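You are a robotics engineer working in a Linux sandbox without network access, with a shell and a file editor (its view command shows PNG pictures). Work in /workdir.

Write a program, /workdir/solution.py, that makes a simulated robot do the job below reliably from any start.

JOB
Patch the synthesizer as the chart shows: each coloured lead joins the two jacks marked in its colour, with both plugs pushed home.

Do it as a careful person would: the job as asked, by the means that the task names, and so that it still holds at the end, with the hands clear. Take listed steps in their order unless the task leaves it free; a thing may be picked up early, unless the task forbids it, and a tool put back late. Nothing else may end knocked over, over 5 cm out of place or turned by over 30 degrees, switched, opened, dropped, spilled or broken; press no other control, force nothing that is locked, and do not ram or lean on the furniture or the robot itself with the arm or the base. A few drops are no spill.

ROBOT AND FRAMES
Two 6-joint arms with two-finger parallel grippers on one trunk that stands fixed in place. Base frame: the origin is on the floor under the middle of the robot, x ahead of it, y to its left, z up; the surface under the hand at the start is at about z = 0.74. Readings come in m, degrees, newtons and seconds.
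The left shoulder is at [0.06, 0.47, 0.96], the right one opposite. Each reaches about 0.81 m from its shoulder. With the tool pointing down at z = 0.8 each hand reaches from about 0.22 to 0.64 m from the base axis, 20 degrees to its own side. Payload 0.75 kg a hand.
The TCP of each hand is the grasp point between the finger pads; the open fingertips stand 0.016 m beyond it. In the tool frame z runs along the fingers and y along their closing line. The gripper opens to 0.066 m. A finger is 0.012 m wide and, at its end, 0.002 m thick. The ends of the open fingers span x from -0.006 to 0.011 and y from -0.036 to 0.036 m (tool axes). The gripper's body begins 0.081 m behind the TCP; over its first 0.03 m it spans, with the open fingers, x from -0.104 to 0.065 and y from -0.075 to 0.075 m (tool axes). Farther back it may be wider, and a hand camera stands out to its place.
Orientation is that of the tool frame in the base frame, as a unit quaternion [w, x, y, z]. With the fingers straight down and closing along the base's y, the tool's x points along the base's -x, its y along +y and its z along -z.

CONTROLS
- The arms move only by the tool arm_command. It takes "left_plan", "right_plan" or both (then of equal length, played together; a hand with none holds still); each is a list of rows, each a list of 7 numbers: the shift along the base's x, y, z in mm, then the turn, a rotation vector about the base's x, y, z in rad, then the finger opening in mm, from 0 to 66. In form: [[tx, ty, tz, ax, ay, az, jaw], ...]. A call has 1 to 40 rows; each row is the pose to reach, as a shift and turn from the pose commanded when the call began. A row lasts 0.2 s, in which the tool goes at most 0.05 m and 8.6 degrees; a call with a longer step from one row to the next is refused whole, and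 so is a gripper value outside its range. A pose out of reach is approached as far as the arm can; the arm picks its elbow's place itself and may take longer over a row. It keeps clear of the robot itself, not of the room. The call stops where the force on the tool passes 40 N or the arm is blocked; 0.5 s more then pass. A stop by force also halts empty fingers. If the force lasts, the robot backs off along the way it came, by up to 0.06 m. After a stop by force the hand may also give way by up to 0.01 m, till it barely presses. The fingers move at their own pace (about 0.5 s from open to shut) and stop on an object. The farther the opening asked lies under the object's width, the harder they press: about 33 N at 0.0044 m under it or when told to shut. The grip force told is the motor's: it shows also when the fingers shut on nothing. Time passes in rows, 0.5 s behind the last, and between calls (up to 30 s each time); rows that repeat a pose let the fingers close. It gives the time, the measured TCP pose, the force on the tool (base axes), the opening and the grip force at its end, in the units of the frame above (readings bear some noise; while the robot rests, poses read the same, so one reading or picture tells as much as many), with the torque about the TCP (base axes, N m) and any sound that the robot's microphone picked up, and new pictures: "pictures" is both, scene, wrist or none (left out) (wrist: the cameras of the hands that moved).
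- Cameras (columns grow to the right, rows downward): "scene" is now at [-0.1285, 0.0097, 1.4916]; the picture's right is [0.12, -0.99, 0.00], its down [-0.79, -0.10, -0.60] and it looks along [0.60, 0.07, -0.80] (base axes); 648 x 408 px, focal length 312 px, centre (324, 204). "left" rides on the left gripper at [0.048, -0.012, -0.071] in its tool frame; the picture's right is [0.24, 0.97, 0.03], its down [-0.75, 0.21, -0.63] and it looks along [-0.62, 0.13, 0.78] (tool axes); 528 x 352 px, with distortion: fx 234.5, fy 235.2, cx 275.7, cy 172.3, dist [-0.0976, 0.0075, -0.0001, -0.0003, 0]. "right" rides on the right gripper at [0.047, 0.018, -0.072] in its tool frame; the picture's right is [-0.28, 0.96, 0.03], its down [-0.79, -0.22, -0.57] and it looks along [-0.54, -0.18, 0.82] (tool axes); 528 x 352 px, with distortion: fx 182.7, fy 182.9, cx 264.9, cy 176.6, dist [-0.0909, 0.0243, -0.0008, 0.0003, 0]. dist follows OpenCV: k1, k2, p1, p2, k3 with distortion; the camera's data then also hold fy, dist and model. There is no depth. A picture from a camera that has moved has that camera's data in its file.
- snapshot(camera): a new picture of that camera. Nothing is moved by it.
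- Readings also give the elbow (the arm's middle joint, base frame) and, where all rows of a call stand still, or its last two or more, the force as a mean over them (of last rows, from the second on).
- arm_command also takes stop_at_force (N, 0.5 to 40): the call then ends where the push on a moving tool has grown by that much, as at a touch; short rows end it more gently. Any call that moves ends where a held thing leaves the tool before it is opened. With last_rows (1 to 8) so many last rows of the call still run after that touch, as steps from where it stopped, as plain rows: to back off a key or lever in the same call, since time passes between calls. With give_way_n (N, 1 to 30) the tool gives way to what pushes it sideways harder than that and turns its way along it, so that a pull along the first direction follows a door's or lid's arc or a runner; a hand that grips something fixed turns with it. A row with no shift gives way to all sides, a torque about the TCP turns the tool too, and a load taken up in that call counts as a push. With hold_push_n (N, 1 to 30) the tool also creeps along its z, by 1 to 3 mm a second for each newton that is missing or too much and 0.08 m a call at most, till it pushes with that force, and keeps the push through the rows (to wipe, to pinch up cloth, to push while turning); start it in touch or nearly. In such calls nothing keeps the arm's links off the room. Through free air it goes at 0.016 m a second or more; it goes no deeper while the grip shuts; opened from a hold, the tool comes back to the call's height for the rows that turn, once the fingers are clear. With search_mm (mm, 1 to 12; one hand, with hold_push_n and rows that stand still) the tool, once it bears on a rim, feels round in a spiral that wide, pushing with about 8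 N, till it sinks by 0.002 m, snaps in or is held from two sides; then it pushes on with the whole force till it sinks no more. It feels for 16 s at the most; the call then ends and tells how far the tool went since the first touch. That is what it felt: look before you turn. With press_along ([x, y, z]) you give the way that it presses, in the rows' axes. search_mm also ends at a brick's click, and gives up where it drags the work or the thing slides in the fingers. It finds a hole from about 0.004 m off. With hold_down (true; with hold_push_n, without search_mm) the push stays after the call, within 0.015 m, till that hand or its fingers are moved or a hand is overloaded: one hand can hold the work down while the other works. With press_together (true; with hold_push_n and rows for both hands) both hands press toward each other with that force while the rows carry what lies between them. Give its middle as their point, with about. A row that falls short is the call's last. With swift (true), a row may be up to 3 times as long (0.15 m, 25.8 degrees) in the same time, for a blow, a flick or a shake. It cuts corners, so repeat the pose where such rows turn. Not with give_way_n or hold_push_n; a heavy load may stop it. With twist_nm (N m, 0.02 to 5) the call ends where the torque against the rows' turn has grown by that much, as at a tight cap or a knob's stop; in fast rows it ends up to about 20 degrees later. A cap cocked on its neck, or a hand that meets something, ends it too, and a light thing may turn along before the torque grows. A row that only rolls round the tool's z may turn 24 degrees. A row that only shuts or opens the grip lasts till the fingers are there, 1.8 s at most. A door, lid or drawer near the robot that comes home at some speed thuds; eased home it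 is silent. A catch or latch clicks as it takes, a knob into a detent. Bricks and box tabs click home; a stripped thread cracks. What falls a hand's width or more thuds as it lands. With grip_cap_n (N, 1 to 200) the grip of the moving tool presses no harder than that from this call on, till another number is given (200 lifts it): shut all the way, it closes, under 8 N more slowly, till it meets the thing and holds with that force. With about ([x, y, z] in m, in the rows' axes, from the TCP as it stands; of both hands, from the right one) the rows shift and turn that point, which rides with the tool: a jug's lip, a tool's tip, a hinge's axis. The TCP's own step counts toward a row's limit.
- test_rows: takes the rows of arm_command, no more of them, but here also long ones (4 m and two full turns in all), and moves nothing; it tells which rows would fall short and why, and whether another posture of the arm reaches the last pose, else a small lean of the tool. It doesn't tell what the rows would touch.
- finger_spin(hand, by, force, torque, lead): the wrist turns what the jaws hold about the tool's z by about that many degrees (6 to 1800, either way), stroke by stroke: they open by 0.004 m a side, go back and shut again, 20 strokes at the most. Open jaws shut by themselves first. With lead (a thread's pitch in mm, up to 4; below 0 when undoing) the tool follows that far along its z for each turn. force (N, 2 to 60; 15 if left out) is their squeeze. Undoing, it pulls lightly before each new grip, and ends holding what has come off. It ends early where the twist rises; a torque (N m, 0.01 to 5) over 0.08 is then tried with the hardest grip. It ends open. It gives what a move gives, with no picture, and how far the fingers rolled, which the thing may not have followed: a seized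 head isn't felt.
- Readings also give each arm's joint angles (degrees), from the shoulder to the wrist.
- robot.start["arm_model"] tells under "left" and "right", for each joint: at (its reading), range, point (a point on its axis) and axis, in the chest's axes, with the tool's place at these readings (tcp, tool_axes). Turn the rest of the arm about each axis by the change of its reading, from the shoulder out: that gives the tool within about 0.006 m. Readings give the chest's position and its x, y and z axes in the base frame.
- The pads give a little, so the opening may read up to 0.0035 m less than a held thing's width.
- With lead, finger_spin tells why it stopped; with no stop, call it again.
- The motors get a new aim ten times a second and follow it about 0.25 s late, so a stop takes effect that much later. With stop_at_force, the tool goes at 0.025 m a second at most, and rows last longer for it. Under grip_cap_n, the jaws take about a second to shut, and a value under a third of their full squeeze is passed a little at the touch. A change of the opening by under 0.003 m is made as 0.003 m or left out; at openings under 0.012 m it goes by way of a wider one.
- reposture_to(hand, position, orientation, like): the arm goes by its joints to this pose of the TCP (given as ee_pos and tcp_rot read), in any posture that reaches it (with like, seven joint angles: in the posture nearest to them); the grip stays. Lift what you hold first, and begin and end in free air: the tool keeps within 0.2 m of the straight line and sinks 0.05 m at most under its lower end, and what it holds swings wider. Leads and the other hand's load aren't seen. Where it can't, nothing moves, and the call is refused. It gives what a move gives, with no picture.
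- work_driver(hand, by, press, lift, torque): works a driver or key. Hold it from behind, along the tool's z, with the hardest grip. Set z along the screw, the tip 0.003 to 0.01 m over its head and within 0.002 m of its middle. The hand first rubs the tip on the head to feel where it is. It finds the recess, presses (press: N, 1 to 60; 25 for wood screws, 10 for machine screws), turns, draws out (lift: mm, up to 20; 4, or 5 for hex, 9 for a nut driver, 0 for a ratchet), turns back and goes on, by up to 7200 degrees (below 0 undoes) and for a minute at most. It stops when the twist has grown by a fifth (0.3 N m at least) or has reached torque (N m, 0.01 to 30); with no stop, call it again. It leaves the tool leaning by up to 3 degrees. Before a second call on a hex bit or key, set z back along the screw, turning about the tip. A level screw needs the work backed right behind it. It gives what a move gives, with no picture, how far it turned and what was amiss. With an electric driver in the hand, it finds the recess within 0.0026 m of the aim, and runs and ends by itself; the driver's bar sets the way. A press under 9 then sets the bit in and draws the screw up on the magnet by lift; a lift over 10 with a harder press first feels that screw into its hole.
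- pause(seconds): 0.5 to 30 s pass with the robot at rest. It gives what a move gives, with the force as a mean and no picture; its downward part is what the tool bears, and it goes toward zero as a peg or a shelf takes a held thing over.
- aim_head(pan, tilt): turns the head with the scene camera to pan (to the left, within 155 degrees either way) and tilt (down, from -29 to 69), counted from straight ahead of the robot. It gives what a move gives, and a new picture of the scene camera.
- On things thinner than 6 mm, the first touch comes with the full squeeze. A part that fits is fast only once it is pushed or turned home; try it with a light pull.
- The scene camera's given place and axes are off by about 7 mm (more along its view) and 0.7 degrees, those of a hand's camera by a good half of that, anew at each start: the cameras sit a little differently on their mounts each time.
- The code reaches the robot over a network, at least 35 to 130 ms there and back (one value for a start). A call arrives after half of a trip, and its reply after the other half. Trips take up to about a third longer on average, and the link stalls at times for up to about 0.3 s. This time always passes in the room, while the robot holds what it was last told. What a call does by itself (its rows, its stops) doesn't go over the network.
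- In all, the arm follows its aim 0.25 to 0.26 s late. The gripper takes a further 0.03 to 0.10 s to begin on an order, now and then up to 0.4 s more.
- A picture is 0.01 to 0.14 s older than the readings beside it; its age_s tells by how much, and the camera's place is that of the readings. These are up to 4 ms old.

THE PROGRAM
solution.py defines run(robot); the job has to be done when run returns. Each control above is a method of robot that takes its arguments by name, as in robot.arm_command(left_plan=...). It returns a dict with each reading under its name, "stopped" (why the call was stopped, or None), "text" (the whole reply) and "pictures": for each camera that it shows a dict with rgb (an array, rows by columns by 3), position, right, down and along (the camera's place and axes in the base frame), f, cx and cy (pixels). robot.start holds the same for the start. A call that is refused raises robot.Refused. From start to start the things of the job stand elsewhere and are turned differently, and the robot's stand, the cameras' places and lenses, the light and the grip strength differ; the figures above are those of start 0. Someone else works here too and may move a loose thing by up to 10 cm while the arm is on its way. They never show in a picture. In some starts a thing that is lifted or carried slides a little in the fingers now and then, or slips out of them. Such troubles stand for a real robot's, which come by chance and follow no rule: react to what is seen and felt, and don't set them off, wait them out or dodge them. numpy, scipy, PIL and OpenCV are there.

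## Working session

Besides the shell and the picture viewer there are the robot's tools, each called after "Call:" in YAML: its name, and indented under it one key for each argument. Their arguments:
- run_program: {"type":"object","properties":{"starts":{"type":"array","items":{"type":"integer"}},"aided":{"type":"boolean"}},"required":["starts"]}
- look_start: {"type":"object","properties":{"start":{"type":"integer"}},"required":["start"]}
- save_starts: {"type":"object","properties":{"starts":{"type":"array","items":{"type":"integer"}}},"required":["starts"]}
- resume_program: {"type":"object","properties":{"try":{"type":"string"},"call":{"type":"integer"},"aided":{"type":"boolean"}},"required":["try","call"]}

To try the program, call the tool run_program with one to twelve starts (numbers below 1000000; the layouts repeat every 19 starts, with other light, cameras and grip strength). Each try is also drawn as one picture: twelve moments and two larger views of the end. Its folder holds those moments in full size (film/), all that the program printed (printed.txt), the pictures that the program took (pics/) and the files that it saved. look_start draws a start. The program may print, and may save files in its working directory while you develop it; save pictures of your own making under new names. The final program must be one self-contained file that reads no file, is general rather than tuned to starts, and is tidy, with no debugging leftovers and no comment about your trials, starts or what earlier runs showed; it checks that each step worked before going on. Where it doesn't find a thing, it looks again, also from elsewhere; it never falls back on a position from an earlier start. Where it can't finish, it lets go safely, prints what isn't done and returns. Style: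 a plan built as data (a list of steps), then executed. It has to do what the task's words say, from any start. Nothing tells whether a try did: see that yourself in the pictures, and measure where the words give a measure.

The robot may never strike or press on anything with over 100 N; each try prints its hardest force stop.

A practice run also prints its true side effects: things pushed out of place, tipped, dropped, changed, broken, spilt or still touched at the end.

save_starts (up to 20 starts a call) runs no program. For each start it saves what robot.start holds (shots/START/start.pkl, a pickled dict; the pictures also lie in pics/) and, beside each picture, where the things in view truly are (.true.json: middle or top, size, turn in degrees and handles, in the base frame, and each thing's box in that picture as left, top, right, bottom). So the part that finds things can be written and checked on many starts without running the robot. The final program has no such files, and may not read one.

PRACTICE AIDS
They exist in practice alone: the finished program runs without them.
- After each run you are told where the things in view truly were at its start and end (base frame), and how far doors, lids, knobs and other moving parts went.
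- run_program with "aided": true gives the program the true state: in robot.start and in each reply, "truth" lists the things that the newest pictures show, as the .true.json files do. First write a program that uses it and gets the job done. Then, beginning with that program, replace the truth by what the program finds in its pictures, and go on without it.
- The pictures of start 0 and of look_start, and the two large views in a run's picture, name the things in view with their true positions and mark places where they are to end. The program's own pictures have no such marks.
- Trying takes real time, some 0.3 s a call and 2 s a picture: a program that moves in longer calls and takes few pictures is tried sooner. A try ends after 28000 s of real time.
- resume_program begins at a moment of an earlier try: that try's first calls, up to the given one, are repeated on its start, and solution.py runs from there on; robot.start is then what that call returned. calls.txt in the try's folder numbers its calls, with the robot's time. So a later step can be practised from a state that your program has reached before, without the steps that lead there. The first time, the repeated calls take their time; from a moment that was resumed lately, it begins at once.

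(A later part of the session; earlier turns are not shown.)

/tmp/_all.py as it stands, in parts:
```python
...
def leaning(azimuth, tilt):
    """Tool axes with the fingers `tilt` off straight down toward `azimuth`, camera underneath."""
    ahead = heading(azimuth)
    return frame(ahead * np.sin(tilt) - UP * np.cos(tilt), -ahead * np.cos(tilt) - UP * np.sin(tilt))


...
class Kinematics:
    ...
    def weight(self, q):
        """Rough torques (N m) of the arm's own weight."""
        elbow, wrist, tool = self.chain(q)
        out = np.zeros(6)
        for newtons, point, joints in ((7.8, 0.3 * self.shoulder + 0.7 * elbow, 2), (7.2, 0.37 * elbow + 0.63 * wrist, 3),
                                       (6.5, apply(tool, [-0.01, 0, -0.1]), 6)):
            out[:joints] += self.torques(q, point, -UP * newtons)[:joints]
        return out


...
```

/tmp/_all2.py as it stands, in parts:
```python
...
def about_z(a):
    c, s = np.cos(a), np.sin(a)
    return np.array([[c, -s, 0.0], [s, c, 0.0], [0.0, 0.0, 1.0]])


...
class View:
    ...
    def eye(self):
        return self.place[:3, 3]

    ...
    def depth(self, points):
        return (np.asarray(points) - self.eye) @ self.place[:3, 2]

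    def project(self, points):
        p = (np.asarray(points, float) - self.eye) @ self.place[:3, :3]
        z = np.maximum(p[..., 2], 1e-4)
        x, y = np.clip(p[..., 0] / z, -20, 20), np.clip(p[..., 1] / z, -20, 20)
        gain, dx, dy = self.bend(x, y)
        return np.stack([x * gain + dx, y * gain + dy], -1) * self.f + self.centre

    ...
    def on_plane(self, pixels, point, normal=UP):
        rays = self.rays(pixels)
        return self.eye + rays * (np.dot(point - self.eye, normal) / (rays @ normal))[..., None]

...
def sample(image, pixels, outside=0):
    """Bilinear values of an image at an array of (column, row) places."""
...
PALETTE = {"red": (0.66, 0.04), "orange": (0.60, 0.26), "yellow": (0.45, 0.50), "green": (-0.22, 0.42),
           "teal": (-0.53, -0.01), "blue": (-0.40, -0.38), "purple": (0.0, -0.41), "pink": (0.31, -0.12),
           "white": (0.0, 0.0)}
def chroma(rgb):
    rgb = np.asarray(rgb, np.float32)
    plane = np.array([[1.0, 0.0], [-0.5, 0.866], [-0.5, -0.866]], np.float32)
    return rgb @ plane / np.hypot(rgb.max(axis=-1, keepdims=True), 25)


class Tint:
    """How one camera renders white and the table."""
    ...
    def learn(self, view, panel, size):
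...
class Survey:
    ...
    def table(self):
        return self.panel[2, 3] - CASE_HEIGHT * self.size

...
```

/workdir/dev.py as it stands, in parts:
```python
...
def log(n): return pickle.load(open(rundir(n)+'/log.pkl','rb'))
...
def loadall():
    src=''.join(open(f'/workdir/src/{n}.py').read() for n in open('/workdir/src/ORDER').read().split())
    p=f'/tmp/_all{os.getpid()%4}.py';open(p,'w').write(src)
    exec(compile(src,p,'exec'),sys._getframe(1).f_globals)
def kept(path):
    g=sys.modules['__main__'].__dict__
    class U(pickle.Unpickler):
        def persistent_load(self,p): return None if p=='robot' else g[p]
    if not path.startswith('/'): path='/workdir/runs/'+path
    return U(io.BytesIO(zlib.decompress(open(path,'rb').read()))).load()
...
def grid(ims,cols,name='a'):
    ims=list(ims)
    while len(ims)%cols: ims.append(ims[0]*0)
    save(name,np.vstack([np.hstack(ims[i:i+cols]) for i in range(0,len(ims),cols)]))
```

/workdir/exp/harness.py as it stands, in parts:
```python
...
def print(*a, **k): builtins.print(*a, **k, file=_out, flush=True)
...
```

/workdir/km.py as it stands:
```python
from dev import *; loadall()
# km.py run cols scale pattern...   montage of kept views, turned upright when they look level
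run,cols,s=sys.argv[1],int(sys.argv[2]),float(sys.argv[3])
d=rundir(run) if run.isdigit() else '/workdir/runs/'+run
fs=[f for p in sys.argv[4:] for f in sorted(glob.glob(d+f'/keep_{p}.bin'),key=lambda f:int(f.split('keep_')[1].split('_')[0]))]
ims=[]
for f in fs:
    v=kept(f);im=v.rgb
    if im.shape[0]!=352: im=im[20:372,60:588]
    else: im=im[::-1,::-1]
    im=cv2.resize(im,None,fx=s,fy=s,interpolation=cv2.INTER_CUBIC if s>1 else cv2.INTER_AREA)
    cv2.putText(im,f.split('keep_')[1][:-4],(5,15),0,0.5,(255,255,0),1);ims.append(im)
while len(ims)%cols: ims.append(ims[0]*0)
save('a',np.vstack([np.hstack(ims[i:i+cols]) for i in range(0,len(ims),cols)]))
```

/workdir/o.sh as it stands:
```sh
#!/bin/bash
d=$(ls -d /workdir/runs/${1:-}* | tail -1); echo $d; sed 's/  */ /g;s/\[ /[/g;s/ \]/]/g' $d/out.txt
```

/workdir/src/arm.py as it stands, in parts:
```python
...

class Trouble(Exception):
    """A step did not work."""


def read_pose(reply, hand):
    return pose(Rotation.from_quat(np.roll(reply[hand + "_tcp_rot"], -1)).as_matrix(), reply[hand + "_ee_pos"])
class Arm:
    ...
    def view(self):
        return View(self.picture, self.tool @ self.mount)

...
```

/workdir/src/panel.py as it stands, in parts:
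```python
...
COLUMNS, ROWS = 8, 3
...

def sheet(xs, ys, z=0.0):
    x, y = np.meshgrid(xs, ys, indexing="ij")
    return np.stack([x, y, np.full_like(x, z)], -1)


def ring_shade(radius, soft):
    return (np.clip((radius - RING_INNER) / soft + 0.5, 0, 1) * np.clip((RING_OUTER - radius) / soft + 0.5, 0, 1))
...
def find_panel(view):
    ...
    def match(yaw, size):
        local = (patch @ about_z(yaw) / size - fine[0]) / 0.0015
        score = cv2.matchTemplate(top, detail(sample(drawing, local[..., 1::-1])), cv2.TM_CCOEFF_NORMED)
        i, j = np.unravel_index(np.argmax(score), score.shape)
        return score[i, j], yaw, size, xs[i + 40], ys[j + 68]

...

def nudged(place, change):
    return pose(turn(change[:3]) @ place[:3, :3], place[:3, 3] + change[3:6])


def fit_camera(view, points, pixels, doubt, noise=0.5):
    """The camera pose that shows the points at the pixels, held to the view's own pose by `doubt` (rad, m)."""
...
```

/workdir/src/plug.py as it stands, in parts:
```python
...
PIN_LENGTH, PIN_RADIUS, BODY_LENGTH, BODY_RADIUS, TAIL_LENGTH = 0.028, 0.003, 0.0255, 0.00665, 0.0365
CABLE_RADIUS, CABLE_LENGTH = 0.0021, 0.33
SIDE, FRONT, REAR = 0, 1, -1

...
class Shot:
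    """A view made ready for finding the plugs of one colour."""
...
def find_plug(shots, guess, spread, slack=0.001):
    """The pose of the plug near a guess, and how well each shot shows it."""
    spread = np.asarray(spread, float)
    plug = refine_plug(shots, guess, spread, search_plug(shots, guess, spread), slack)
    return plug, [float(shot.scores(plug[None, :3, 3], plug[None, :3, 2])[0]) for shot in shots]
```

View /workdir/v/a.png

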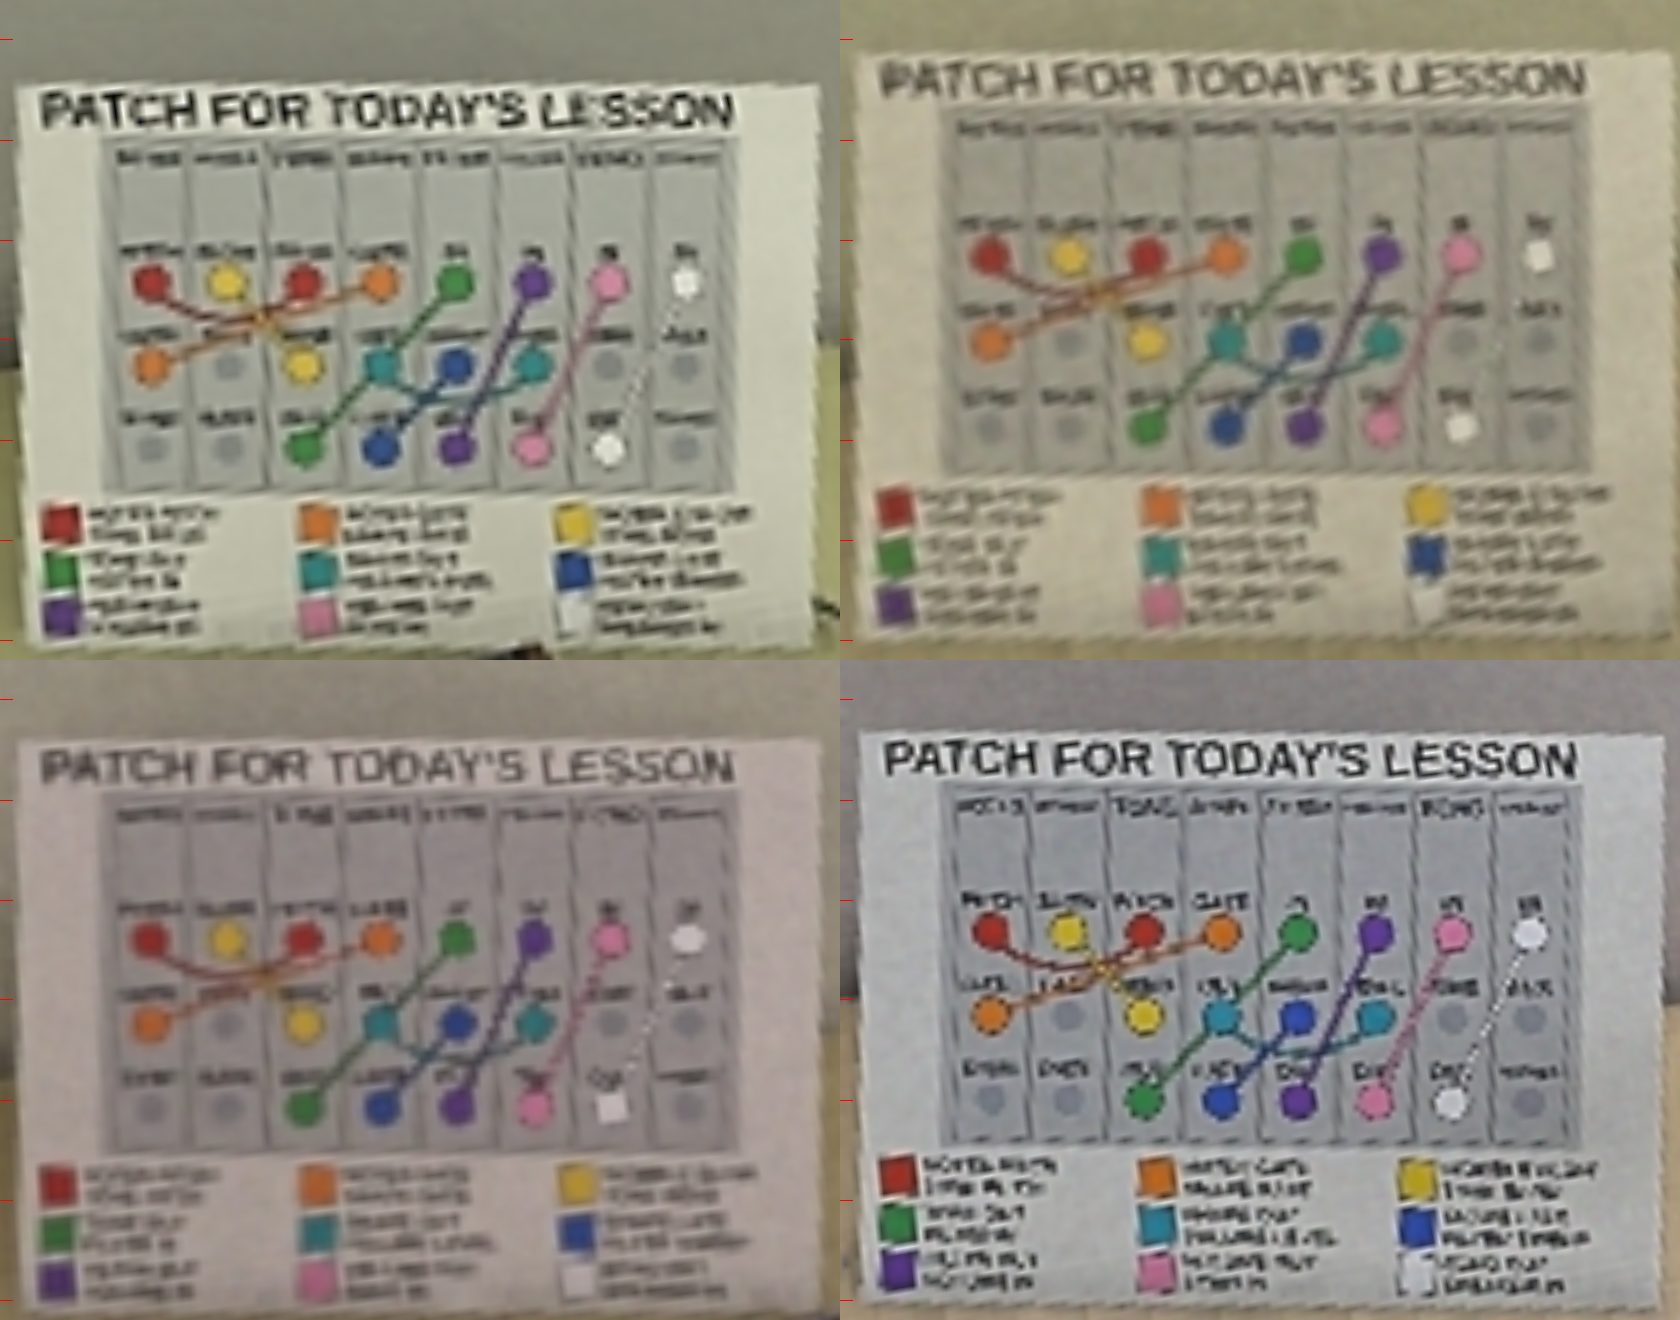

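```bash
cd /workdir && cp -r src src_old && cat > src/kin.py <<'E'
"""Patch the synthesizer as its chart shows, with one hand that plugs in and one that hands it the plugs."""
from collections import namedtuple

import cv2
import numpy as np
from scipy.optimize import linear_sum_assignment
from scipy.spatial.transform import Rotation

# ---------------------------------------------------------------------------------------------- geometry

UP = np.array([0.0, 0.0, 1.0])
LEVEL = np.array([1.0, 1.0, 0.0])
X, Y, Z = 0, 1, 2


class Trouble(Exception):
    """A step did not work."""


def length(v):
    return np.linalg.norm(v, axis=-1)


def unit(v):
    return np.asarray(v, float) / (length(v)[..., None] + 1e-12)


def dot(a, b):
    return np.sum(a * b, axis=-1)


def vector(x, y, z):
    return np.stack(np.broadcast_arrays(x, y, z), -1).astype(float)


def heading(angle):
    return vector(np.cos(angle), np.sin(angle), 0)


def bearing(v):
    return np.arctan2(v[..., 1], v[..., 0])


def wrap(angle):
    return (angle + np.pi) % (2 * np.pi) - np.pi


def turn(spin):
    return Rotation.from_rotvec(spin).as_matrix()


def rotvec(matrix):
    return Rotation.from_matrix(matrix).as_rotvec()


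def about(axis, angle):
    out, i, j = np.zeros(np.shape(angle) + (3, 3)), (axis + 1) % 3, (axis + 2) % 3
    out[..., axis, axis] = 1
    out[..., i, i] = out[..., j, j] = np.cos(angle)
    out[..., j, i], out[..., i, j] = np.sin(angle), -np.sin(angle)
    return out


def pose(rotation=np.eye(3), position=np.zeros(3)):
    out = np.zeros(np.broadcast_shapes(np.shape(rotation)[:-2], np.shape(position)[:-1]) + (4, 4))
    out[..., :3, :3], out[..., :3, 3], out[..., 3, 3] = rotation, position, 1
    return out


def inverse(t):
    return np.linalg.inv(t)


def apply(t, points):
    turned = np.asarray(points, float) @ np.swapaxes(t[..., :3, :3], -1, -2)
    return turned + (t[..., :3, 3] if np.ndim(points) == 1 else t[..., None, :3, 3])


def shifted(t, shift):
    return pose(t[..., :3, :3], t[..., :3, 3] + shift)


def nudged(t, change):
    """A pose turned about its own origin by change[:3] and shifted by change[3:6], in the base's axes."""
    return pose(turn(change[..., :3]) @ t[:3, :3], t[:3, 3] + change[..., 3:6])


def frame(z, x):
    z = unit(z)
    x = unit(x - np.dot(x, z) * z)
    return np.column_stack([x, np.cross(z, x), z])


def leaning(azimuth, tilt):
    """Tool axes with the fingers `tilt` off straight down toward `azimuth`, camera underneath."""
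    return about(Z, azimuth) @ about(Y, np.pi - tilt)


def sheet(xs, ys, z=0.0):
    return vector(xs[:, None], ys[None, :], z)


def box_gap(points, low, high):
    """Distance from points to a box; negative inside it."""
    out = np.maximum(np.subtract(low, points), np.subtract(points, high))
    return length(np.maximum(out, 0)) + np.minimum(out.max(axis=-1), 0)


def excess(value, limit, scale):
    """A cost that is nothing up to `limit` and 1 at `scale` beyond it."""
    return (np.maximum(value - limit, 0) / scale) ** 2


def minimise(cost, centres, spread, count=600, rounds=8):
    """The values near one of the centres that cost least, and their cost; `cost` takes many rows at once."""
    dice = np.random.default_rng(0)
    centres, spread = np.atleast_2d(centres), np.asarray(spread, float)
    trials = np.vstack([centres, centres[np.arange(count) % len(centres)] + dice.normal(size=(count, len(spread))) * spread])
    for shrink in np.geomspace(0.6, 0.05, rounds):
        best = trials[np.argsort(cost(trials))[:10]]
        steps = dice.normal(size=(150, len(spread))) * (dice.random((150, len(spread))) < 0.6)
        trials = np.vstack([best, np.repeat(best, 15, axis=0) + steps * spread * shrink])
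    costs = cost(trials)
    return trials[np.argmin(costs)], float(costs.min())


class Kinematics:
    """One arm as waist, shoulder, elbow and a z-y-z wrist; angles in radians, one set or many."""
    USED = [0, 1, 3, 4, 5, 6]

    def __init__(self, model, chest):
        point = apply(chest, np.array(model["point"])[self.USED])
        flip = np.sign(model["axis"][0][2])
        self.sign = np.array([flip, 1, 1, flip, 1, flip])
        self.range = np.sort(np.radians(model["range"])[self.USED] * self.sign[:, None])
        q = self.read(model["at"])
        self.shoulder = point[1]
        self.upper = (about(Z, q[0]) @ about(Y, q[1])).T @ (point[2] - point[1]) * [1, 0, 1]
        self.fore = length(point[4] - point[2])
        self.hand = length(apply(chest, model["tcp"]) - point[4])

    def read(self, degrees):
        return np.radians(degrees)[self.USED] * self.sign

    def chain(self, q):
        r = about(Z, q[..., 0]) @ about(Y, q[..., 1])
        elbow = self.shoulder + r @ self.upper
        r = r @ about(Y, q[..., 2])
        wrist = elbow + r[..., 2] * self.fore
        r = r @ about(Z, q[..., 3]) @ about(Y, q[..., 4]) @ about(Z, q[..., 5])
        return elbow, wrist, pose(r, wrist + r[..., 2] * self.hand)

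    def forward(self, q):
        return self.chain(q)[2]

    def solve(self, tool):
        """Joint angles, elbow up, for tool poses; beyond the arm's reach the elbow's angle leaves its range."""
        d = tool[..., :3, 3] - tool[..., :3, 2] * self.hand - self.shoulder
        a, b = length(self.upper), self.fore
        c = np.clip(length(d), abs(a - b) + 1e-3, a + b - 1e-6)
        crook = np.arctan2(self.upper[0], self.upper[2])
        lift = np.arctan2(length(d[..., :2]), d[..., 2]) - np.arccos((a * a + c * c - b * b) / (2 * a * c)) - crook
        elbow = np.pi - np.arccos((a * a + b * b - c * c) / (2 * a * b)) + crook - 3 * (length(d) - c)
        r = about(Y, -lift - elbow) @ about(Z, -bearing(d)) @ tool[..., :3, :3]
        return np.stack([bearing(d), lift, elbow, bearing(r[..., 2]), np.arccos(np.clip(r[..., 2, 2], -1, 1)),
                         np.arctan2(r[..., 2, 1], -r[..., 2, 0])], -1)

    def leeway(self, q):
        """How far each joint is from its ends, a stretched elbow and a straight wrist; negative if too near."""
        low = np.maximum(self.range[:, 0] + 0.15, [-9, -9, 0.5, -9, 0.22, -9])
        return np.minimum(q - low, self.range[:, 1] - 0.15 - q)

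    def strain(self, q):
        leeway = self.leeway(q)
        return np.sum(excess(-leeway, -0.3, 0.25) + excess(-leeway, -0.08, 0.015), axis=-1)

    def axes(self, q):
        elbow, wrist, tool = self.chain(q)
        waist = about(Z, q[0])
        forearm = waist @ about(Y, q[1] + q[2]) @ about(Z, q[3])
        return (np.array([UP, waist[:, 1], waist[:, 1], forearm[:, 2], forearm[:, 1], tool[:3, 2]]),
                np.array([self.shoulder, self.shoulder, elbow, wrist, wrist, wrist]))

    def torques(self, q, point, force):
        axes, pivots = self.axes(q)
        return dot(axes, np.cross(point - pivots, force))

    def weight(self, q):
        """Rough torques (N m) of the arm's own weight."""
        elbow, wrist, tool = self.chain(q)
        out = np.zeros(6)
        for newtons, point, joints in ((7.8, 0.3 * self.shoulder + 0.7 * elbow, 2), (7.2, 0.37 * elbow + 0.63 * wrist, 3),
                                       (6.5, apply(tool, [-0.01, 0, -0.1]), 6)):
            out[:joints] += self.torques(q, point, -UP * newtons)[:joints]
        return out
E
python - <<'E'
import re
p='/workdir/src/panel.py';s=open(p).read()
s=s.replace('''def sheet(xs, ys, z=0.0):
    x, y = np.meshgrid(xs, ys, indexing="ij")
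    return np.stack([x, y, np.full_like(x, z)], -1)


''','').replace('''def nudged(place, change):
    return pose(turn(change[:3]) @ place[:3, :3], place[:3, 3] + change[3:6])


''','').replace('about_z(','about(Z, ')
open(p,'w').write(s)
p='/workdir/src/arm.py';s=open(p).read()
s=s.replace('''class Trouble(Exception):
    """A step did not work."""


''','')
open(p,'w').write(s)
E
cat > src/chart.py <<'E'


# ---------------------------------------------------------------------------------------------- the chart
# Its frame: origin amid its lower edge, x up its face, y to the left, z out of its face; nominal measures.

CHART_HEIGHT, CHART_SIDE, CHART_SLOPE = 0.283, 0.2, np.radians(60)
DOTS = np.array([[0.180 - 0.042 * row, (3.5 - column) * 0.0383, 0.0] for row in range(ROWS) for column in range(COLUMNS)])


def chart_drawing(points):
    """How dark and how colourful a chart is at points of its frame, whatever patch it shows."""
    def patch(low, high):
        return box_gap(points[..., :2], low, high) < 0

    dark = 0.55 * patch([0.259, -0.157], [0.277, 0.189]) + 0.25 * patch([0.074, -0.159], [0.254, 0.159])
    dark += 0.2 * patch([0.238, -0.15], [0.248, 0.15])
    vivid = np.zeros_like(dark)
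    for place in DOTS:
        vivid += 0.7 * (length(points - place) < 0.009)
        dark += 0.2 * patch(place[:2] + [0.012, -0.011], place[:2] + [0.02, 0.011])
    for key in sheet(np.array([0.057, 0.033]), np.array([0.181, 0.051, -0.078])).reshape(-1, 3)[:, :2]:
        vivid += patch(key - 0.0095, key + 0.0095)
        dark += 0.3 * patch(key - [0.009, 0.08], key + [0.009, -0.014])
    return np.dstack([dark + 0.4 * vivid, vivid]).astype(np.float32)


def find_chart(view, tint, table):
    """The chart's pose, its size factor and how well it matched, from a picture of the head."""
    step = 0.004
    rgb = view.rgb * tint.gain
    layers = np.dstack([-np.log(rgb.mean(axis=2) + 60), 1.5 * length(chroma(rgb))]).astype(np.float32)
    points = sheet(np.arange(0.022, 0.282, step), np.arange(-49, 50) * step)
    drawing = cv2.GaussianBlur(chart_drawing(points), (0, 0), 0.7)

    def standing(x, y, yaw, slope=CHART_SLOPE):
        return pose(about(Z, yaw) @ about(Y, -slope), vector(x, y, table + 0.003))

    def match(x, yaw):
        plane = apply(standing(x, 0, yaw), sheet(np.arange(0.002, 0.302, step), np.arange(-140, 171) * step))
        score = cv2.matchTemplate(sample(layers, view.project(plane)), drawing, cv2.TM_CCOEFF_NORMED)
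        i, j = np.unravel_index(np.argmax(score), score.shape)
        foot = plane[i, j + 49] - 0.022 * standing(x, 0, yaw)[:3, 0]
        return score[i, j], *view.on_plane(view.project(foot), UP * (table + 0.003))[:2], yaw

    def mismatch(values):
        charts = standing(*values.T[:4])
        charts[:, :3, :3] *= values[:, 4, None, None]
        seen, drawn = sample(layers, view.project(apply(charts, points.reshape(-1, 3)[::2]))), drawing.reshape(-1, 2)[::2]
        return -unit((seen - seen.mean(axis=1, keepdims=True)).reshape(len(values), -1)) @ unit((drawn - drawn.mean(axis=0)).ravel())

    rough = max(match(x, yaw) for x in np.arange(0.45, 0.95, 0.035) for yaw in np.radians(np.arange(-36, 37, 4)))
    values, cost = minimise(mismatch, [*rough[1:], CHART_SLOPE, 1.0], [0.006, 0.004, 0.03, 0.02, 0.025], 150)
    return standing(*values[:4]), values[4], -cost


def read_chart(view, chart, size):
    """The two jacks of each colour as {colour: (jack, jack)}, or None if the dots are not plain to see."""
    def colours(points):
        near = sheet(np.linspace(-0.0025, 0.0025, 3), np.linspace(-0.0025, 0.0025, 3)).reshape(-1, 3)
        return sample(view.rgb, view.project(apply(chart, (points[:, None] + near) * size))).mean(axis=1)

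    ground = np.median(colours(DOTS[:COLUMNS] + [0.04, 0, 0]), axis=0)
    dots = colours(DOTS) / ground
    seen = np.column_stack([chroma(dots * 150), dots.max(axis=1) * (length(chroma(dots * 150)) < 0.12)])
    shades = np.array([[*shade, 1.25 * (name == "white")] for name, shade in PALETTE.items()] + [[0, 0, 0.85]])
    slots = np.r_[np.repeat(np.arange(len(PALETTE)), 2), [len(PALETTE)] * len(DOTS)]
    gaps = length(seen[:, None] - shades[slots])
    kinds = slots[linear_sum_assignment(gaps ** 2)[1]]
    pairs = {name: tuple(np.nonzero(kinds == kind)[0].tolist()) for kind, name in enumerate(PALETTE) if kind in kinds}
    plain = length(seen - shades[kinds]).max() < 0.3 and all(len(pair) == 2 for pair in pairs.values())
    return pairs if pairs and plain else None
E
echo "kin cam panel colour chart plug arm calib" > src/ORDER
cat > t.py <<'E'
from dev import *; loadall(); import time
ims=[];ref=None
for s in (0,2,3,5,6,8,11,14,15,16,23,37):
    rig,sv=kept(f'008_start{s}/state_95.bin')[:2]
    v=kept(f'008_start{s}/keep_73_scene.bin');t=Tint();t.learn(v,sv.panel,sv.size)
    t0=time.time();ch,k,sc=find_chart(v,t,sv.table);r=read_chart(v,ch,k);ref=ref or r
    near = sheet(np.linspace(-0.0025, 0.0025, 3), np.linspace(-0.0025, 0.0025, 3)).reshape(-1, 3)
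    col=lambda P:sample(v.rgb, v.project(apply(ch, (P[:, None] + near) * k))).mean(axis=1)
    d=col(DOTS)/np.median(col(DOTS[:8]+[.04,0,0]),0)
    print(s,ch[:3,3],np.degrees([bearing(ch[:3,0]),np.arcsin(ch[2,0])]).round(1),round(k,3),round(sc,2),r==ref,round(time.time()-t0,1),np.array([length(chroma(d[list(p)]*150)-PALETTE[c]).max() for c,p in ref.items()]).round(2),d[[7,22,9,23]].max(1).round(2),t.table.round(2))
print(ref)
a=rig.arms['left'].kin;print(np.degrees(a.range),a.upper,a.fore,a.hand,a.shoulder)
E
python t.py
```

```text
0 [0.7181 0.0776 0.7407] [ 6.  58.8] 1.013 0.6 True 1.2 [0.06 0.09 0.11 0.08 0.04 0.01 0.05 0.07 0.02] [1.4  1.36 0.86 0.86] [0.24 0.15]
2 [0.6488 0.0788 0.7524] [11.5 60.5] 1.059 0.64 True 1.2 [0.06 0.08 0.1  0.06 0.02 0.03 0.04 0.06 0.01] [1.4  1.38 0.85 0.87] [0.14 0.18]
3 [ 0.6714 -0.0624  0.7499] [-13.1  60. ] 1.015 0.71 True 1.2 [0.11 0.18 0.2  0.11 0.08 0.08 0.06 0.15 0.08] [1.23 1.23 0.85 0.83] [0.17 0.17]
5 [ 0.6119 -0.0675  0.737 ] [-8.1 61.2] 1.02 0.67 True 1.1 [0.06 0.1  0.13 0.09 0.03 0.03 0.04 0.06 0.02] [1.39 1.34 0.82 0.82] [0.16 0.24]
6 [0.7128 0.0007 0.7378] [-5.4 61.4] 1.018 0.7 True 1.2 [0.05 0.08 0.11 0.08 0.04 0.05 0.06 0.06 0.01] [1.4  1.36 0.84 0.87] [0.23 0.21]
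8 [ 0.6371 -0.0172  0.7346] [-18.  60.] 1.022 0.68 True 1.1 [0.08 0.13 0.17 0.09 0.04 0.06 0.05 0.08 0.03] [1.36 1.35 0.84 0.83] [0.19 0.16]
11 [0.5851 0.0283 0.7393] [ 1.3 60.5] 1.012 0.69 True 1.1 [0.08 0.15 0.2  0.11 0.08 0.08 0.06 0.07 0.04] [1.4  1.31 0.85 0.82] [0.23 0.25]
14 [ 0.6635 -0.1019  0.75  ] [-13.6  60.1] 1.054 0.7 True 1.1 [0.06 0.11 0.14 0.1  0.05 0.04 0.04 0.06 0.02] [1.37 1.33 0.84 0.81] [0.19 0.27]
15 [ 0.5891 -0.0157  0.736 ] [-9.6 59.6] 1.036 0.66 True 1.1 [0.05 0.06 0.06 0.12 0.15 0.06 0.09 0.03 0.01] [1.36 1.28 0.87 0.81] [0.22 0.16]
16 [0.6483 0.0419 0.7334] [ 0.7 61.7] 1.127 0.62 True 1.1 [0.04 0.06 0.07 0.09 0.09 0.05 0.03 0.05 0.03] [1.36 1.35 0.85 0.86] [0.2  0.06]
23 [ 0.6681 -0.0575  0.7385] [-4.8 60.4] 1.124 0.56 False 1.2 [0.05 0.09 0.12 0.14 0.16 0.08 0.11 0.15 0.02] [1.02 1.09 0.83 0.98] [0.24 0.23]
37 [0.6715 0.0992 0.7495] [10.2 59.1] 1.057 0.71 True 1.1 [0.09 0.14 0.17 0.1  0.07 0.08 0.05 0.08 0.03] [1.35 1.34 0.86 0.85] [0.17 0.12]
{'red': (0, 2), 'orange': (3, 8), 'yellow': (1, 10), 'green': (4, 18), 'teal': (11, 13), 'blue': (12, 19), 'purple': (5, 20), 'pink': (6, 21), 'white': (7, 22)}
[[-175.  175.]
 [-104.   70.]
 [   2.  178.]
 [-175.  175.]
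 [-105.  126.]
 [-175.  175.]] [ 0.0595 -0.      0.3   ] 0.2999625809996974 0.19974348550077922 [0.06   0.4699 0.9598]
```

```bash
cd /workdir && python - <<'E'
p='/workdir/src/chart.py';s=open(p).read()
s=s.replace('''    rough = max(match(x, yaw) for x in np.arange(0.45, 0.95, 0.035) for yaw in np.radians(np.arange(-36, 37, 4)))
    values, cost = minimise(mismatch, [*rough[1:], CHART_SLOPE, 1.0], [0.006, 0.004, 0.03, 0.02, 0.025], 150)
''','''    rough = sorted(match(x, yaw) for x in np.arange(0.45, 0.95, 0.035) for yaw in np.radians(np.arange(-36, 37, 4)))
    values, cost = minimise(mismatch, [[*place[1:], CHART_SLOPE, size] for place in rough[-3:] for size in (0.95, 1.03, 1.11)],
                            [0.008, 0.005, 0.03, 0.01, 0.035], 400, 12)
''')
s=s.replace('''dots.max(axis=1) * (length(chroma(dots * 150)) < 0.12)])
    shades = np.array([[*shade, 1.25 * (name == "white")] for name, shade in PALETTE.items()] + [[0, 0, 0.85]])''','''1.5 * dots.max(axis=1) * (length(chroma(dots * 150)) < 0.12)])
    shades = np.array([[*shade, 1.95 * (name == "white")] for name, shade in PALETTE.items()] + [[0, 0, 1.2]])''')
s=s.replace("np.arange(0.002, 0.302, step)","np.arange(-0.01, 0.315, step)")
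open(p,'w').write(s)
E
python t.py | cut -c1-150 | head -12
```

```text
0 [0.7181 0.0775 0.7407] [ 6.3 60.2] 1.012 0.59 True 1.5 [0.06 0.1  0.11 0.07 0.04 0.02 0.05 0.07 0.02] [1.4  1.36 0.85 0.86] [0.24 0.15]
2 [0.6483 0.0788 0.7524] [11.3 59.2] 1.061 0.64 True 1.4 [0.06 0.08 0.09 0.06 0.02 0.03 0.04 0.06 0.01] [1.4  1.38 0.85 0.87] [0.14 0.18]
3 [ 0.6716 -0.0623  0.7499] [-13.1  60.1] 1.014 0.71 True 1.5 [0.11 0.18 0.2  0.11 0.08 0.08 0.06 0.15 0.08] [1.24 1.23 0.85 0.83] [0.17 0.17]
5 [ 0.6117 -0.0677  0.737 ] [-8.  61.1] 1.019 0.67 True 1.3 [0.06 0.1  0.13 0.09 0.03 0.03 0.04 0.06 0.02] [1.39 1.34 0.82 0.82] [0.16 0.24]
6 [0.712  0.0009 0.7378] [-5.3 59.7] 1.019 0.7 True 1.5 [0.05 0.08 0.11 0.08 0.04 0.05 0.06 0.06 0.02] [1.4  1.35 0.84 0.87] [0.23 0.21]
8 [ 0.6377 -0.0173  0.7346] [-18.1  60.6] 1.021 0.68 True 1.4 [0.08 0.13 0.17 0.09 0.04 0.06 0.05 0.08 0.03] [1.36 1.35 0.84 0.83] [0.19 0.16]
11 [0.5853 0.0283 0.7393] [ 1.3 60.6] 1.011 0.69 True 1.5 [0.08 0.15 0.2  0.11 0.08 0.08 0.07 0.07 0.04] [1.4  1.31 0.85 0.82] [0.23 0.25]
14 [ 0.6637 -0.1018  0.75  ] [-13.6  59.9] 1.054 0.7 True 1.4 [0.06 0.11 0.14 0.1  0.05 0.04 0.05 0.06 0.01] [1.36 1.33 0.84 0.81] [0.19 0.27]
15 [ 0.5897 -0.016   0.736 ] [-9.6 60.8] 1.035 0.66 True 1.5 [0.05 0.06 0.06 0.12 0.15 0.07 0.09 0.02 0.01] [1.37 1.29 0.87 0.81] [0.22 0.16]
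16 [0.6434 0.0392 0.7334] [ 1.5 60.1] 1.139 0.65 True 1.4 [0.04 0.06 0.07 0.09 0.09 0.05 0.04 0.04 0.03] [1.37 1.35 0.85 0.85] [0.2  0.06]
23 [ 0.6561 -0.0565  0.7385] [-7.1 60.2] 1.154 0.65 True 1.5 [0.04 0.09 0.11 0.11 0.08 0.04 0.04 0.05 0.02] [1.42 1.39 0.83 0.83] [0.24 0.23]
37 [0.6717 0.0994 0.7495] [10.1 59.9] 1.056 0.71 True 1.5 [0.09 0.14 0.17 0.1  0.07 0.09 0.05 0.09 0.03] [1.35 1.34 0.86 0.85] [0.17 0.12]
```

```bash
cd /workdir && python - <<'E'
p='/workdir/src/chart.py';s=open(p).read()
a=s.index('    def standing(');b=s.index('def read_chart')
s=s[:a]+'''    def standing(x, y, yaw):
        return pose(about(Z, yaw) @ about(Y, -CHART_SLOPE), vector(x, y, table + 0.003))

    def match(x, yaw, size=1.07):
        plane = apply(standing(x, 0, yaw), sheet(np.arange(-0.01, 0.315, step), np.arange(-135, 161) * step) * size)
        score = cv2.matchTemplate(sample(layers, view.project(plane)), drawing, cv2.TM_CCOEFF_NORMED)
        i, j = np.unravel_index(np.argmax(score), score.shape)
        foot = plane[i, j + 49] - 0.022 * size * standing(x, 0, yaw)[:3, 0]
        return score[i, j], *view.on_plane(view.project(foot), UP * (table + 0.003))[:2], yaw

    def mismatch(values):
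        charts = standing(*values.T[:3])
        charts[:, :3, :3] *= values[:, 3, None, None]
        seen, drawn = sample(layers, view.project(apply(charts, points.reshape(-1, 3)[::2]))), drawing.reshape(-1, 2)[::2]
        return -unit((seen - seen.mean(axis=1, keepdims=True)).reshape(len(values), -1)) @ unit((drawn - drawn.mean(axis=0)).ravel())

    rough = sorted(match(x, yaw) for x in np.arange(0.45, 0.95, 0.035) for yaw in np.radians(np.arange(-36, 37, 4)))
    values, cost = minimise(mismatch, [[*place[1:], size] for place in rough[-3:] for size in (1.0, 1.07, 1.14)],
                            [0.008, 0.005, 0.03, 0.035], 400, 12)
    return standing(*values[:3]), values[3], -cost


'''+s[b:]
open(p,'w').write(s)
p='/workdir/src/plug.py';s=open(p).read()
s+='''

def thick_spots(shot, centre, reach, count):
    """Places on the level of `centre` where a shot shows the lead's colour as thick as a plug, with their strengths."""
    step = 0.002
    points = centre + sheet(np.arange(-reach[0], reach[0], step), np.arange(-reach[1], reach[1], step))
    top = sample(shot.like, shot.view.project(points)) * (shot.view.depth(points) > 0)
    strength = cv2.GaussianBlur(top, (0, 0), 0.004 / step) - cv2.GaussianBlur(top, (0, 0), 0.013 / step)
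    peaks = (strength >= cv2.dilate(strength, np.ones((7, 7)))) & (strength > 0.08)
    order = np.argsort(-strength[peaks])[:count]
    return points[peaks][order], strength[peaks][order]


def loose_plugs(shots, centre, reach=0.13):
    """Plugs near `centre`, which is as high as a plug lying on the table: [(pose, lies flat, score)], best first."""
    dice, found = np.random.default_rng(0), []

    def fitted(middles, axes, spread):
        points = middles + axes * BODY_LENGTH * 0.55
        best = np.argmax(np.mean([shot.scores(points, axes) for shot in shots], axis=0))
        plug, scores = find_plug(shots, pose(frame(axes[best], UP), points[best]), spread)
        return plug, float(np.mean(scores))

    for shot in shots:
        for spot, strength in zip(*thick_spots(shot, centre, (reach, reach), 5)):
            sight = unit(shot.view.eye - spot)
            if strength < 0.3 or any(length(np.cross(apply(p[0], BODY_MIDDLE) - spot, sight)) < 0.006 for p in found):
                continue
            plug, score = fitted(spot + dice.normal(size=(500, 3)) * LEVEL * 0.004, heading(dice.uniform(0, 7, 500)), LYING)
            found.append((plug, True, score))
            if score < 0.7:
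                heights = dice.uniform(0, 0.13, (4000, 1))
                plug, other = fitted(spot + sight / sight[2] * heights, unit(dice.normal(size=(4000, 3))), [0.2, 0.2] + [0.004] * 3)
                if other > score + 0.1:
                    found[-1] = plug, False, other
    found.sort(key=lambda entry: -entry[2])
    return [entry for i, entry in enumerate(found) if entry[2] > 0.45 and all(
        length(apply(entry[0], BODY_MIDDLE) - apply(better[0], BODY_MIDDLE)) > 0.011 for better in found[:i])]
'''
s=s.replace('''SIDE, FRONT, REAR''','''BODY_MIDDLE = np.array([0.0, 0.0, -BODY_LENGTH / 2])
LYING = np.array([0.02, 0.15, 0.001, 0.003, 0.003])    # doubt about a plug that lies flat with its x upward
SIDE, FRONT, REAR''',1)
open(p,'w').write(s)
E
python t.py | cut -c1-70 | head -12
cat > t2.py <<'E'
from dev import *; loadall(); import time,json
ims=[];ims2=[]
for s in (0,2,3,5,6,8,11,14,15,16,23,37):
    rig,sv=kept(f'008_start{s}/state_95.bin')[:2]
    v=kept(f'008_start{s}/keep_73_scene.bin');t=Tint();t.learn(v,sv.panel,sv.size)
    im=cv2.resize(v.rgb,None,fx=1.25,fy=1.25)
    for c in PALETTE:
        sh=Shot(v,t,c,sv.size)
        P,S=thick_spots(sh,vector(.55,.03,sv.table+.007),(.38,.65),4)
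        for i,(p,q) in enumerate(zip(v.project(P)*1.25,S)):
            cv2.putText(im,c[:2]+'%d'%(q*100),(int(p[0]),int(p[1])),0,.3,(0,0,0) if i<2 else (255,0,0))
    ims.append(im[130:380,130:660])
grid(ims,3)
E
python t2.py
```

```text
0 [0.7179 0.0775 0.7407] [ 6.2 60. ] 1.013 0.59 True 1.5 [0.06 0.1  0.
2 [0.6487 0.079  0.7524] [11.3 60. ] 1.059 0.64 True 1.5 [0.06 0.08 0.
3 [ 0.6714 -0.0622  0.7499] [-13.1  60. ] 1.014 0.71 True 1.5 [0.11 0.
5 [ 0.6107 -0.0676  0.737 ] [-7.9 60. ] 1.022 0.67 True 1.4 [0.06 0.1 
6 [0.7123 0.001  0.7378] [-5.3 60. ] 1.019 0.7 True 1.5 [0.05 0.08 0.1
8 [ 0.6375 -0.0172  0.7346] [-17.9  60. ] 1.021 0.68 True 1.5 [0.08 0.
11 [0.5847 0.0284 0.7393] [ 1.2 60. ] 1.012 0.69 True 1.5 [0.08 0.15 0
14 [ 0.6637 -0.1021  0.75  ] [-13.5  60. ] 1.055 0.7 True 1.5 [0.06 0.
15 [ 0.5894 -0.0158  0.736 ] [-9.7 60. ] 1.035 0.66 True 1.4 [0.05 0.0
16 [0.6433 0.0392 0.7334] [ 1.5 60. ] 1.139 0.65 True 1.4 [0.04 0.06 0
23 [ 0.6557 -0.0569  0.7385] [-6.9 60. ] 1.154 0.65 True 1.3 [0.04 0.0
37 [0.6717 0.0992 0.7495] [10.3 60. ] 1.055 0.71 True 1.4 [0.09 0.14 0
```

View /workdir/v/a.png

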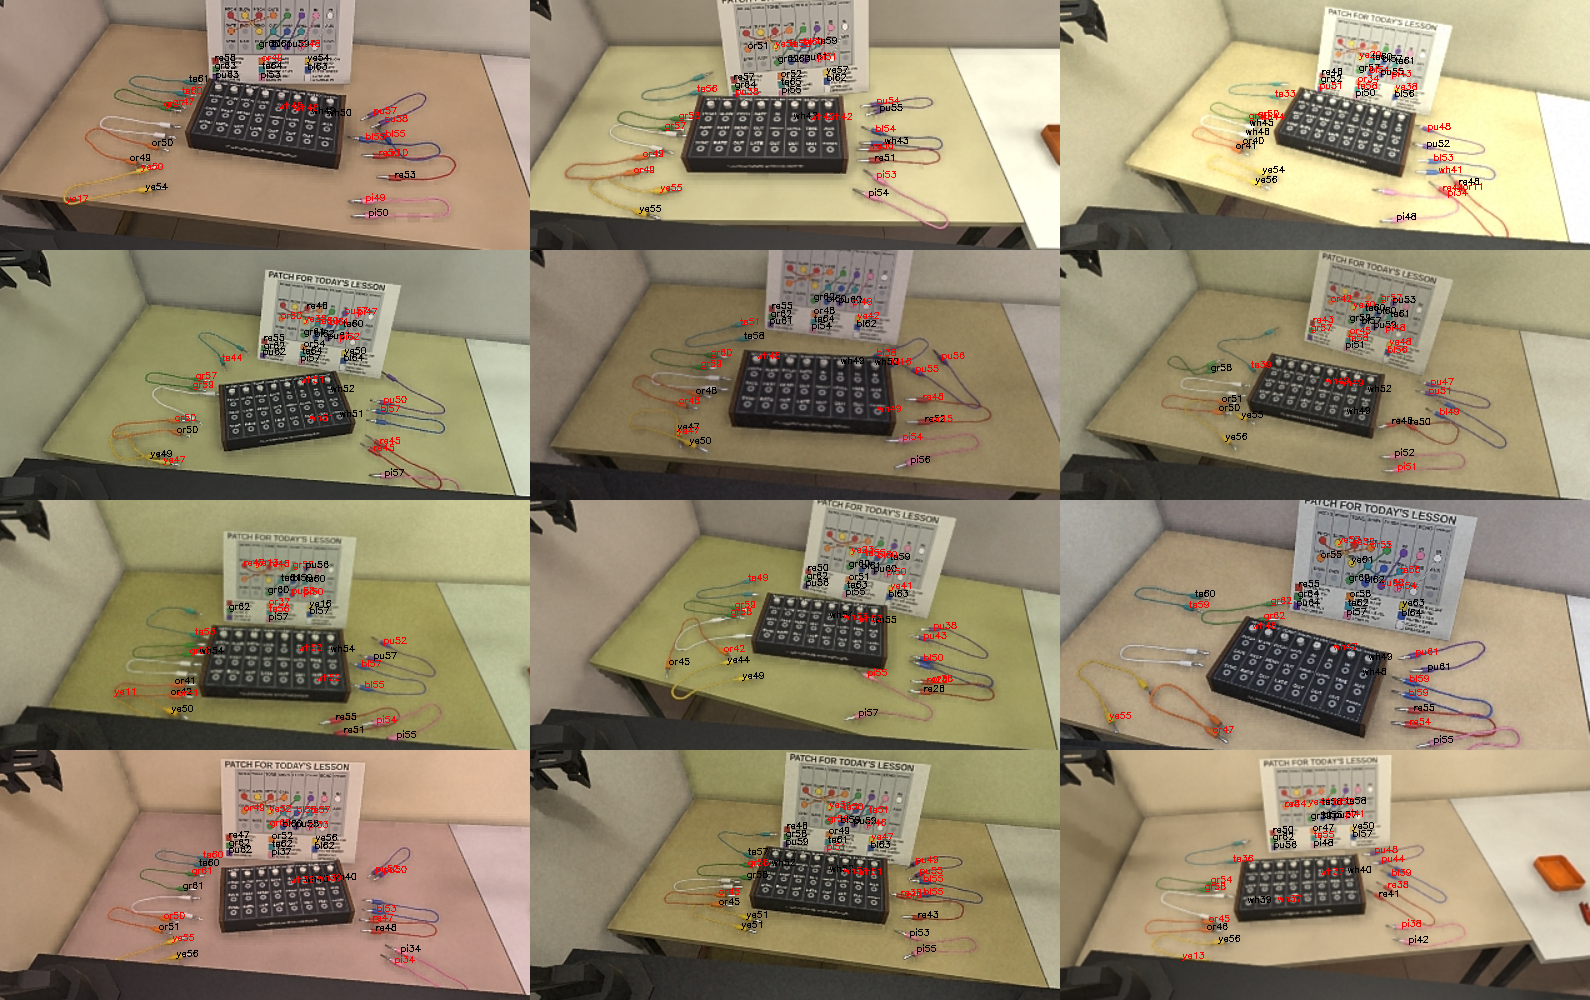

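```bash
cd /workdir && ./o.sh 014 | cut -c1-200 | tail -22; ./o.sh 018 | cut -c1-330 | head -8; ls runs/014_start0 | grep keep | tr '\n' ' '; python km.py 014 3 1 '*hl' '*il' '*ir' '*jl' '*jr'
```

```text
/workdir/runs/014_start0
[163 t=182] in [0.83] [0.509 0.1495 0.8059] [-0.0393 -0.0183 -0.9991] in left [12.7 -0.2 15.7] [54. 1.5]
[163 t=182] tip [-3.7 0.2 -20.4] C [1.3 2.6 0.1] F [0. 3.8 21.8] lag [-0.6 5.2 1.9 3.5 -0. -6.] tau [1.59 -11.67 -6.43 1.27 2.9 0.34]
[165 t=184] in [0.83] [0.5091 0.1494 0.8053] [-0.0435 -0.0109 -0.999] in left [12.4 0.1 15.8] [53.8 2.3]
[165 t=184] tip [-4.1 0.5 -21.] C [1. 2.8 0.1] F [3.3 -0.3 29.4] lag [-0.7 5.8 2.6 3.3 -0.6 -6.8] tau [1.09 -16.45 -10.73 1.91 3.53 0.35]
[167 t=185] in [0.87] [0.5088 0.15 0.8057] [-0.0109 0.0026 -0.9999] in left [12.4 -0.4 15.5] [53.9 0.5]
[167 t=185] tip [-3.2 0.2 -21.3] C [1.2 1.5 -0.6] F [-2. 2.4 7.3] lag [-0.4 2.5 -0. 3.8 1.6 -4.3] tau [0.39 -3.24 -1. 0.05 0.57 -0.02]
[169 t=186] in [0.89] [0.5089 0.1503 0.8054] [-0.023 0.0092 -0.9997] in left [9.5 -0.5 14.3] [54.4 0.4]
[169 t=186] tip [-3.5 0.7 -21.6] C [1.2 1.5 -0.7] F [-2.1 1.5 3.] lag [-0.4 2.1 -0.1 3.6 1.6 -4.3] tau [-0.08 -1.24 -0.04 0.07 0.25 0.07]
[173 t=198] left [0.3533 0.0974 0.9653] err [-1.7 1.4 8.3] [0.3 0.8 -0.6] q [-56. 11. 98. 13. 50. -32.] F [-3.5 7.2 -1.1] open 0.0304
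[174 t=198] near [0.92] [0.3975 0.0681 0.9323] [-0.0973 -0.1244 -0.9874] in left [-34.9 -2.6 51.7] [25.3 -8.8]
[175 t=199] left [0.3803 0.0839 0.9671] err [-0.8 1.4 8.] [0.4 1.1 -0.1] q [-50. 14. 92. -0. 49. -22.] F [-5.4 5.3 -1.2] open 0.0304
[176 t=199] near [0.92] [0.4006 0.0667 0.9303] [-0.0977 -0.1282 -0.9869] in left [-9.9 1.2 44.2] [23.8 -0.]
[177 t=201] left [0.4003 0.0712 0.9651] err [-1.2 0. 8.1] [0.5 1.1 -0.5] q [-49. 19. 87. -1. 51. -20.] F [-5.1 6.5 -0.2] open 0.0304
[178 t=201] near [0.9] [0.402 0.0655 0.9301] [-0.0908 -0.1392 -0.9861] in left [9.6 1.7 34.2] [23.1 -0.3]
[179 t=202] left [0.4016 0.0695 0.9645] err [-1.1 -0.8 7.8] [0.5 1. -0.7] q [-49. 19. 87. -1. 49. -20.] F [3.6 -3.7 3.] open 0.0304
[180 t=202] near [0.9] [0.4024 0.0654 0.9302] [-0.0577 -0.144 -0.9879] in left [11. 2.6 32.6] [22. 0.8]
[181 t=204] left [0.4013 0.0702 0.9625] q [-49. 19. 87. -1. 49. -20.] F [0.9 2. 0.3] open 0.0125
[181 t=204] right [0.4006 0.0566 0.9127] q [46. 37. 89. 106. 38. -124.] F [5.7 6.4 -5.3] open 0.0048
[187 t=207] held [0.89] [0.4004 0.065 0.9282] [-0.1079 -0.1072 -0.9884] in left [10.9 0.7 32.7] [25.3 1.]
[187 t=207] held [0.89 0.2] [0.4001 0.0651 0.929] [-0.0414 -0.1348 -0.99] in left [10.8 0.6 31.8] [21.2 1.6]
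CHECKPOINT 187 
/workdir/runs/018_start0
[243 t=246] 0.0122
[244 t=247] >> ['heard: snap']
[248 t=252] push ['-1.2,0.0,-1.1 F5,-2,19', '-1.4,0.1,-1.0 F8,-4,19', '-1.4,0.2,-1.1 F0,0,21', '-1.4,0.1,-1.3 F2,-1,24', '-1.9,0.0,-2.2 F2,-0,26']
[257 t=262] pull ['-3.3,1.8,-0.9 F6,-4,-13', '-3.5,1.9,-0.7 F-0,1,-18', '-2.8,1.6,0.7 F5,-2,-18', '-2.4,1.4,0.9 F14,-7,-20', '-1.8,1.4,1.1 F12,-6,-23'] -2.9,1.9,5.1 F18,-10,-14
[268 t=274] push 0 0 ['-3.7,2.0,4.7 F11,-5,-2', '-3.7,1.9,4.6 F10,-4,-0', '-4.0,2.1,4.6 F1,-1,1', '-3.8,1.9,4.2 F4,-2,3', '-3.6,1.7,3.9 F9,-5,9'] ['-3.4,1.8,-2.6 F-2,2,19', '-3.4,1.8,-2.4 F6,-2,17', '-3.2,1.8,-2.6 F4,-3,20', '-3.3,1.7,-2.8 F-3,2,22', '-3.2,1.6,-2.9 F6,-4,28']
[275 t=284] pull ['-3.8,2.3,-0.9 F2,-1,-16', '-4.0,2.0,-0.3 F4,-1,-18', '-3.5,2.1,0.7 F3,-1,-22', '-3.1,1.9,1.2 F4,-1,-23', '-0.5,1.6,3.0 F6,-2,-26'] -1.2,1.4,8.1 F22,-11,-17
[286 t=296] push -0.002 0 ['-3.8,2.9,7.7 F13,-7,-5', '-4.0,2.9,7.6 F6,-1,-6', '-3.7,2.8,7.4 F4,-2,0', '-3.8,2.7,7.2 F0,0,4', '-3.3,2.3,6.9 F10,-4,13'] ['-3.2,2.3,-2.4 F2,-0,20', '-3.3,2.3,-2.2 F2,-1,16', '-3.3,2.3,-2.4 F8,-3,19', '-3.2,2.1,-2.6 F11,-6,23', '-3.4,2.1,-3.4 F14,-7,27']
keep_163_cl.bin keep_165_cl.bin keep_167_dl.bin keep_169_el.bin keep_174_hl.bin keep_176_hl.bin keep_178_hl.bin keep_180_hl.bin keep_182_il.bin keep_183_ir.bin keep_186_jl.bin keep_187_jr.bin 
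```

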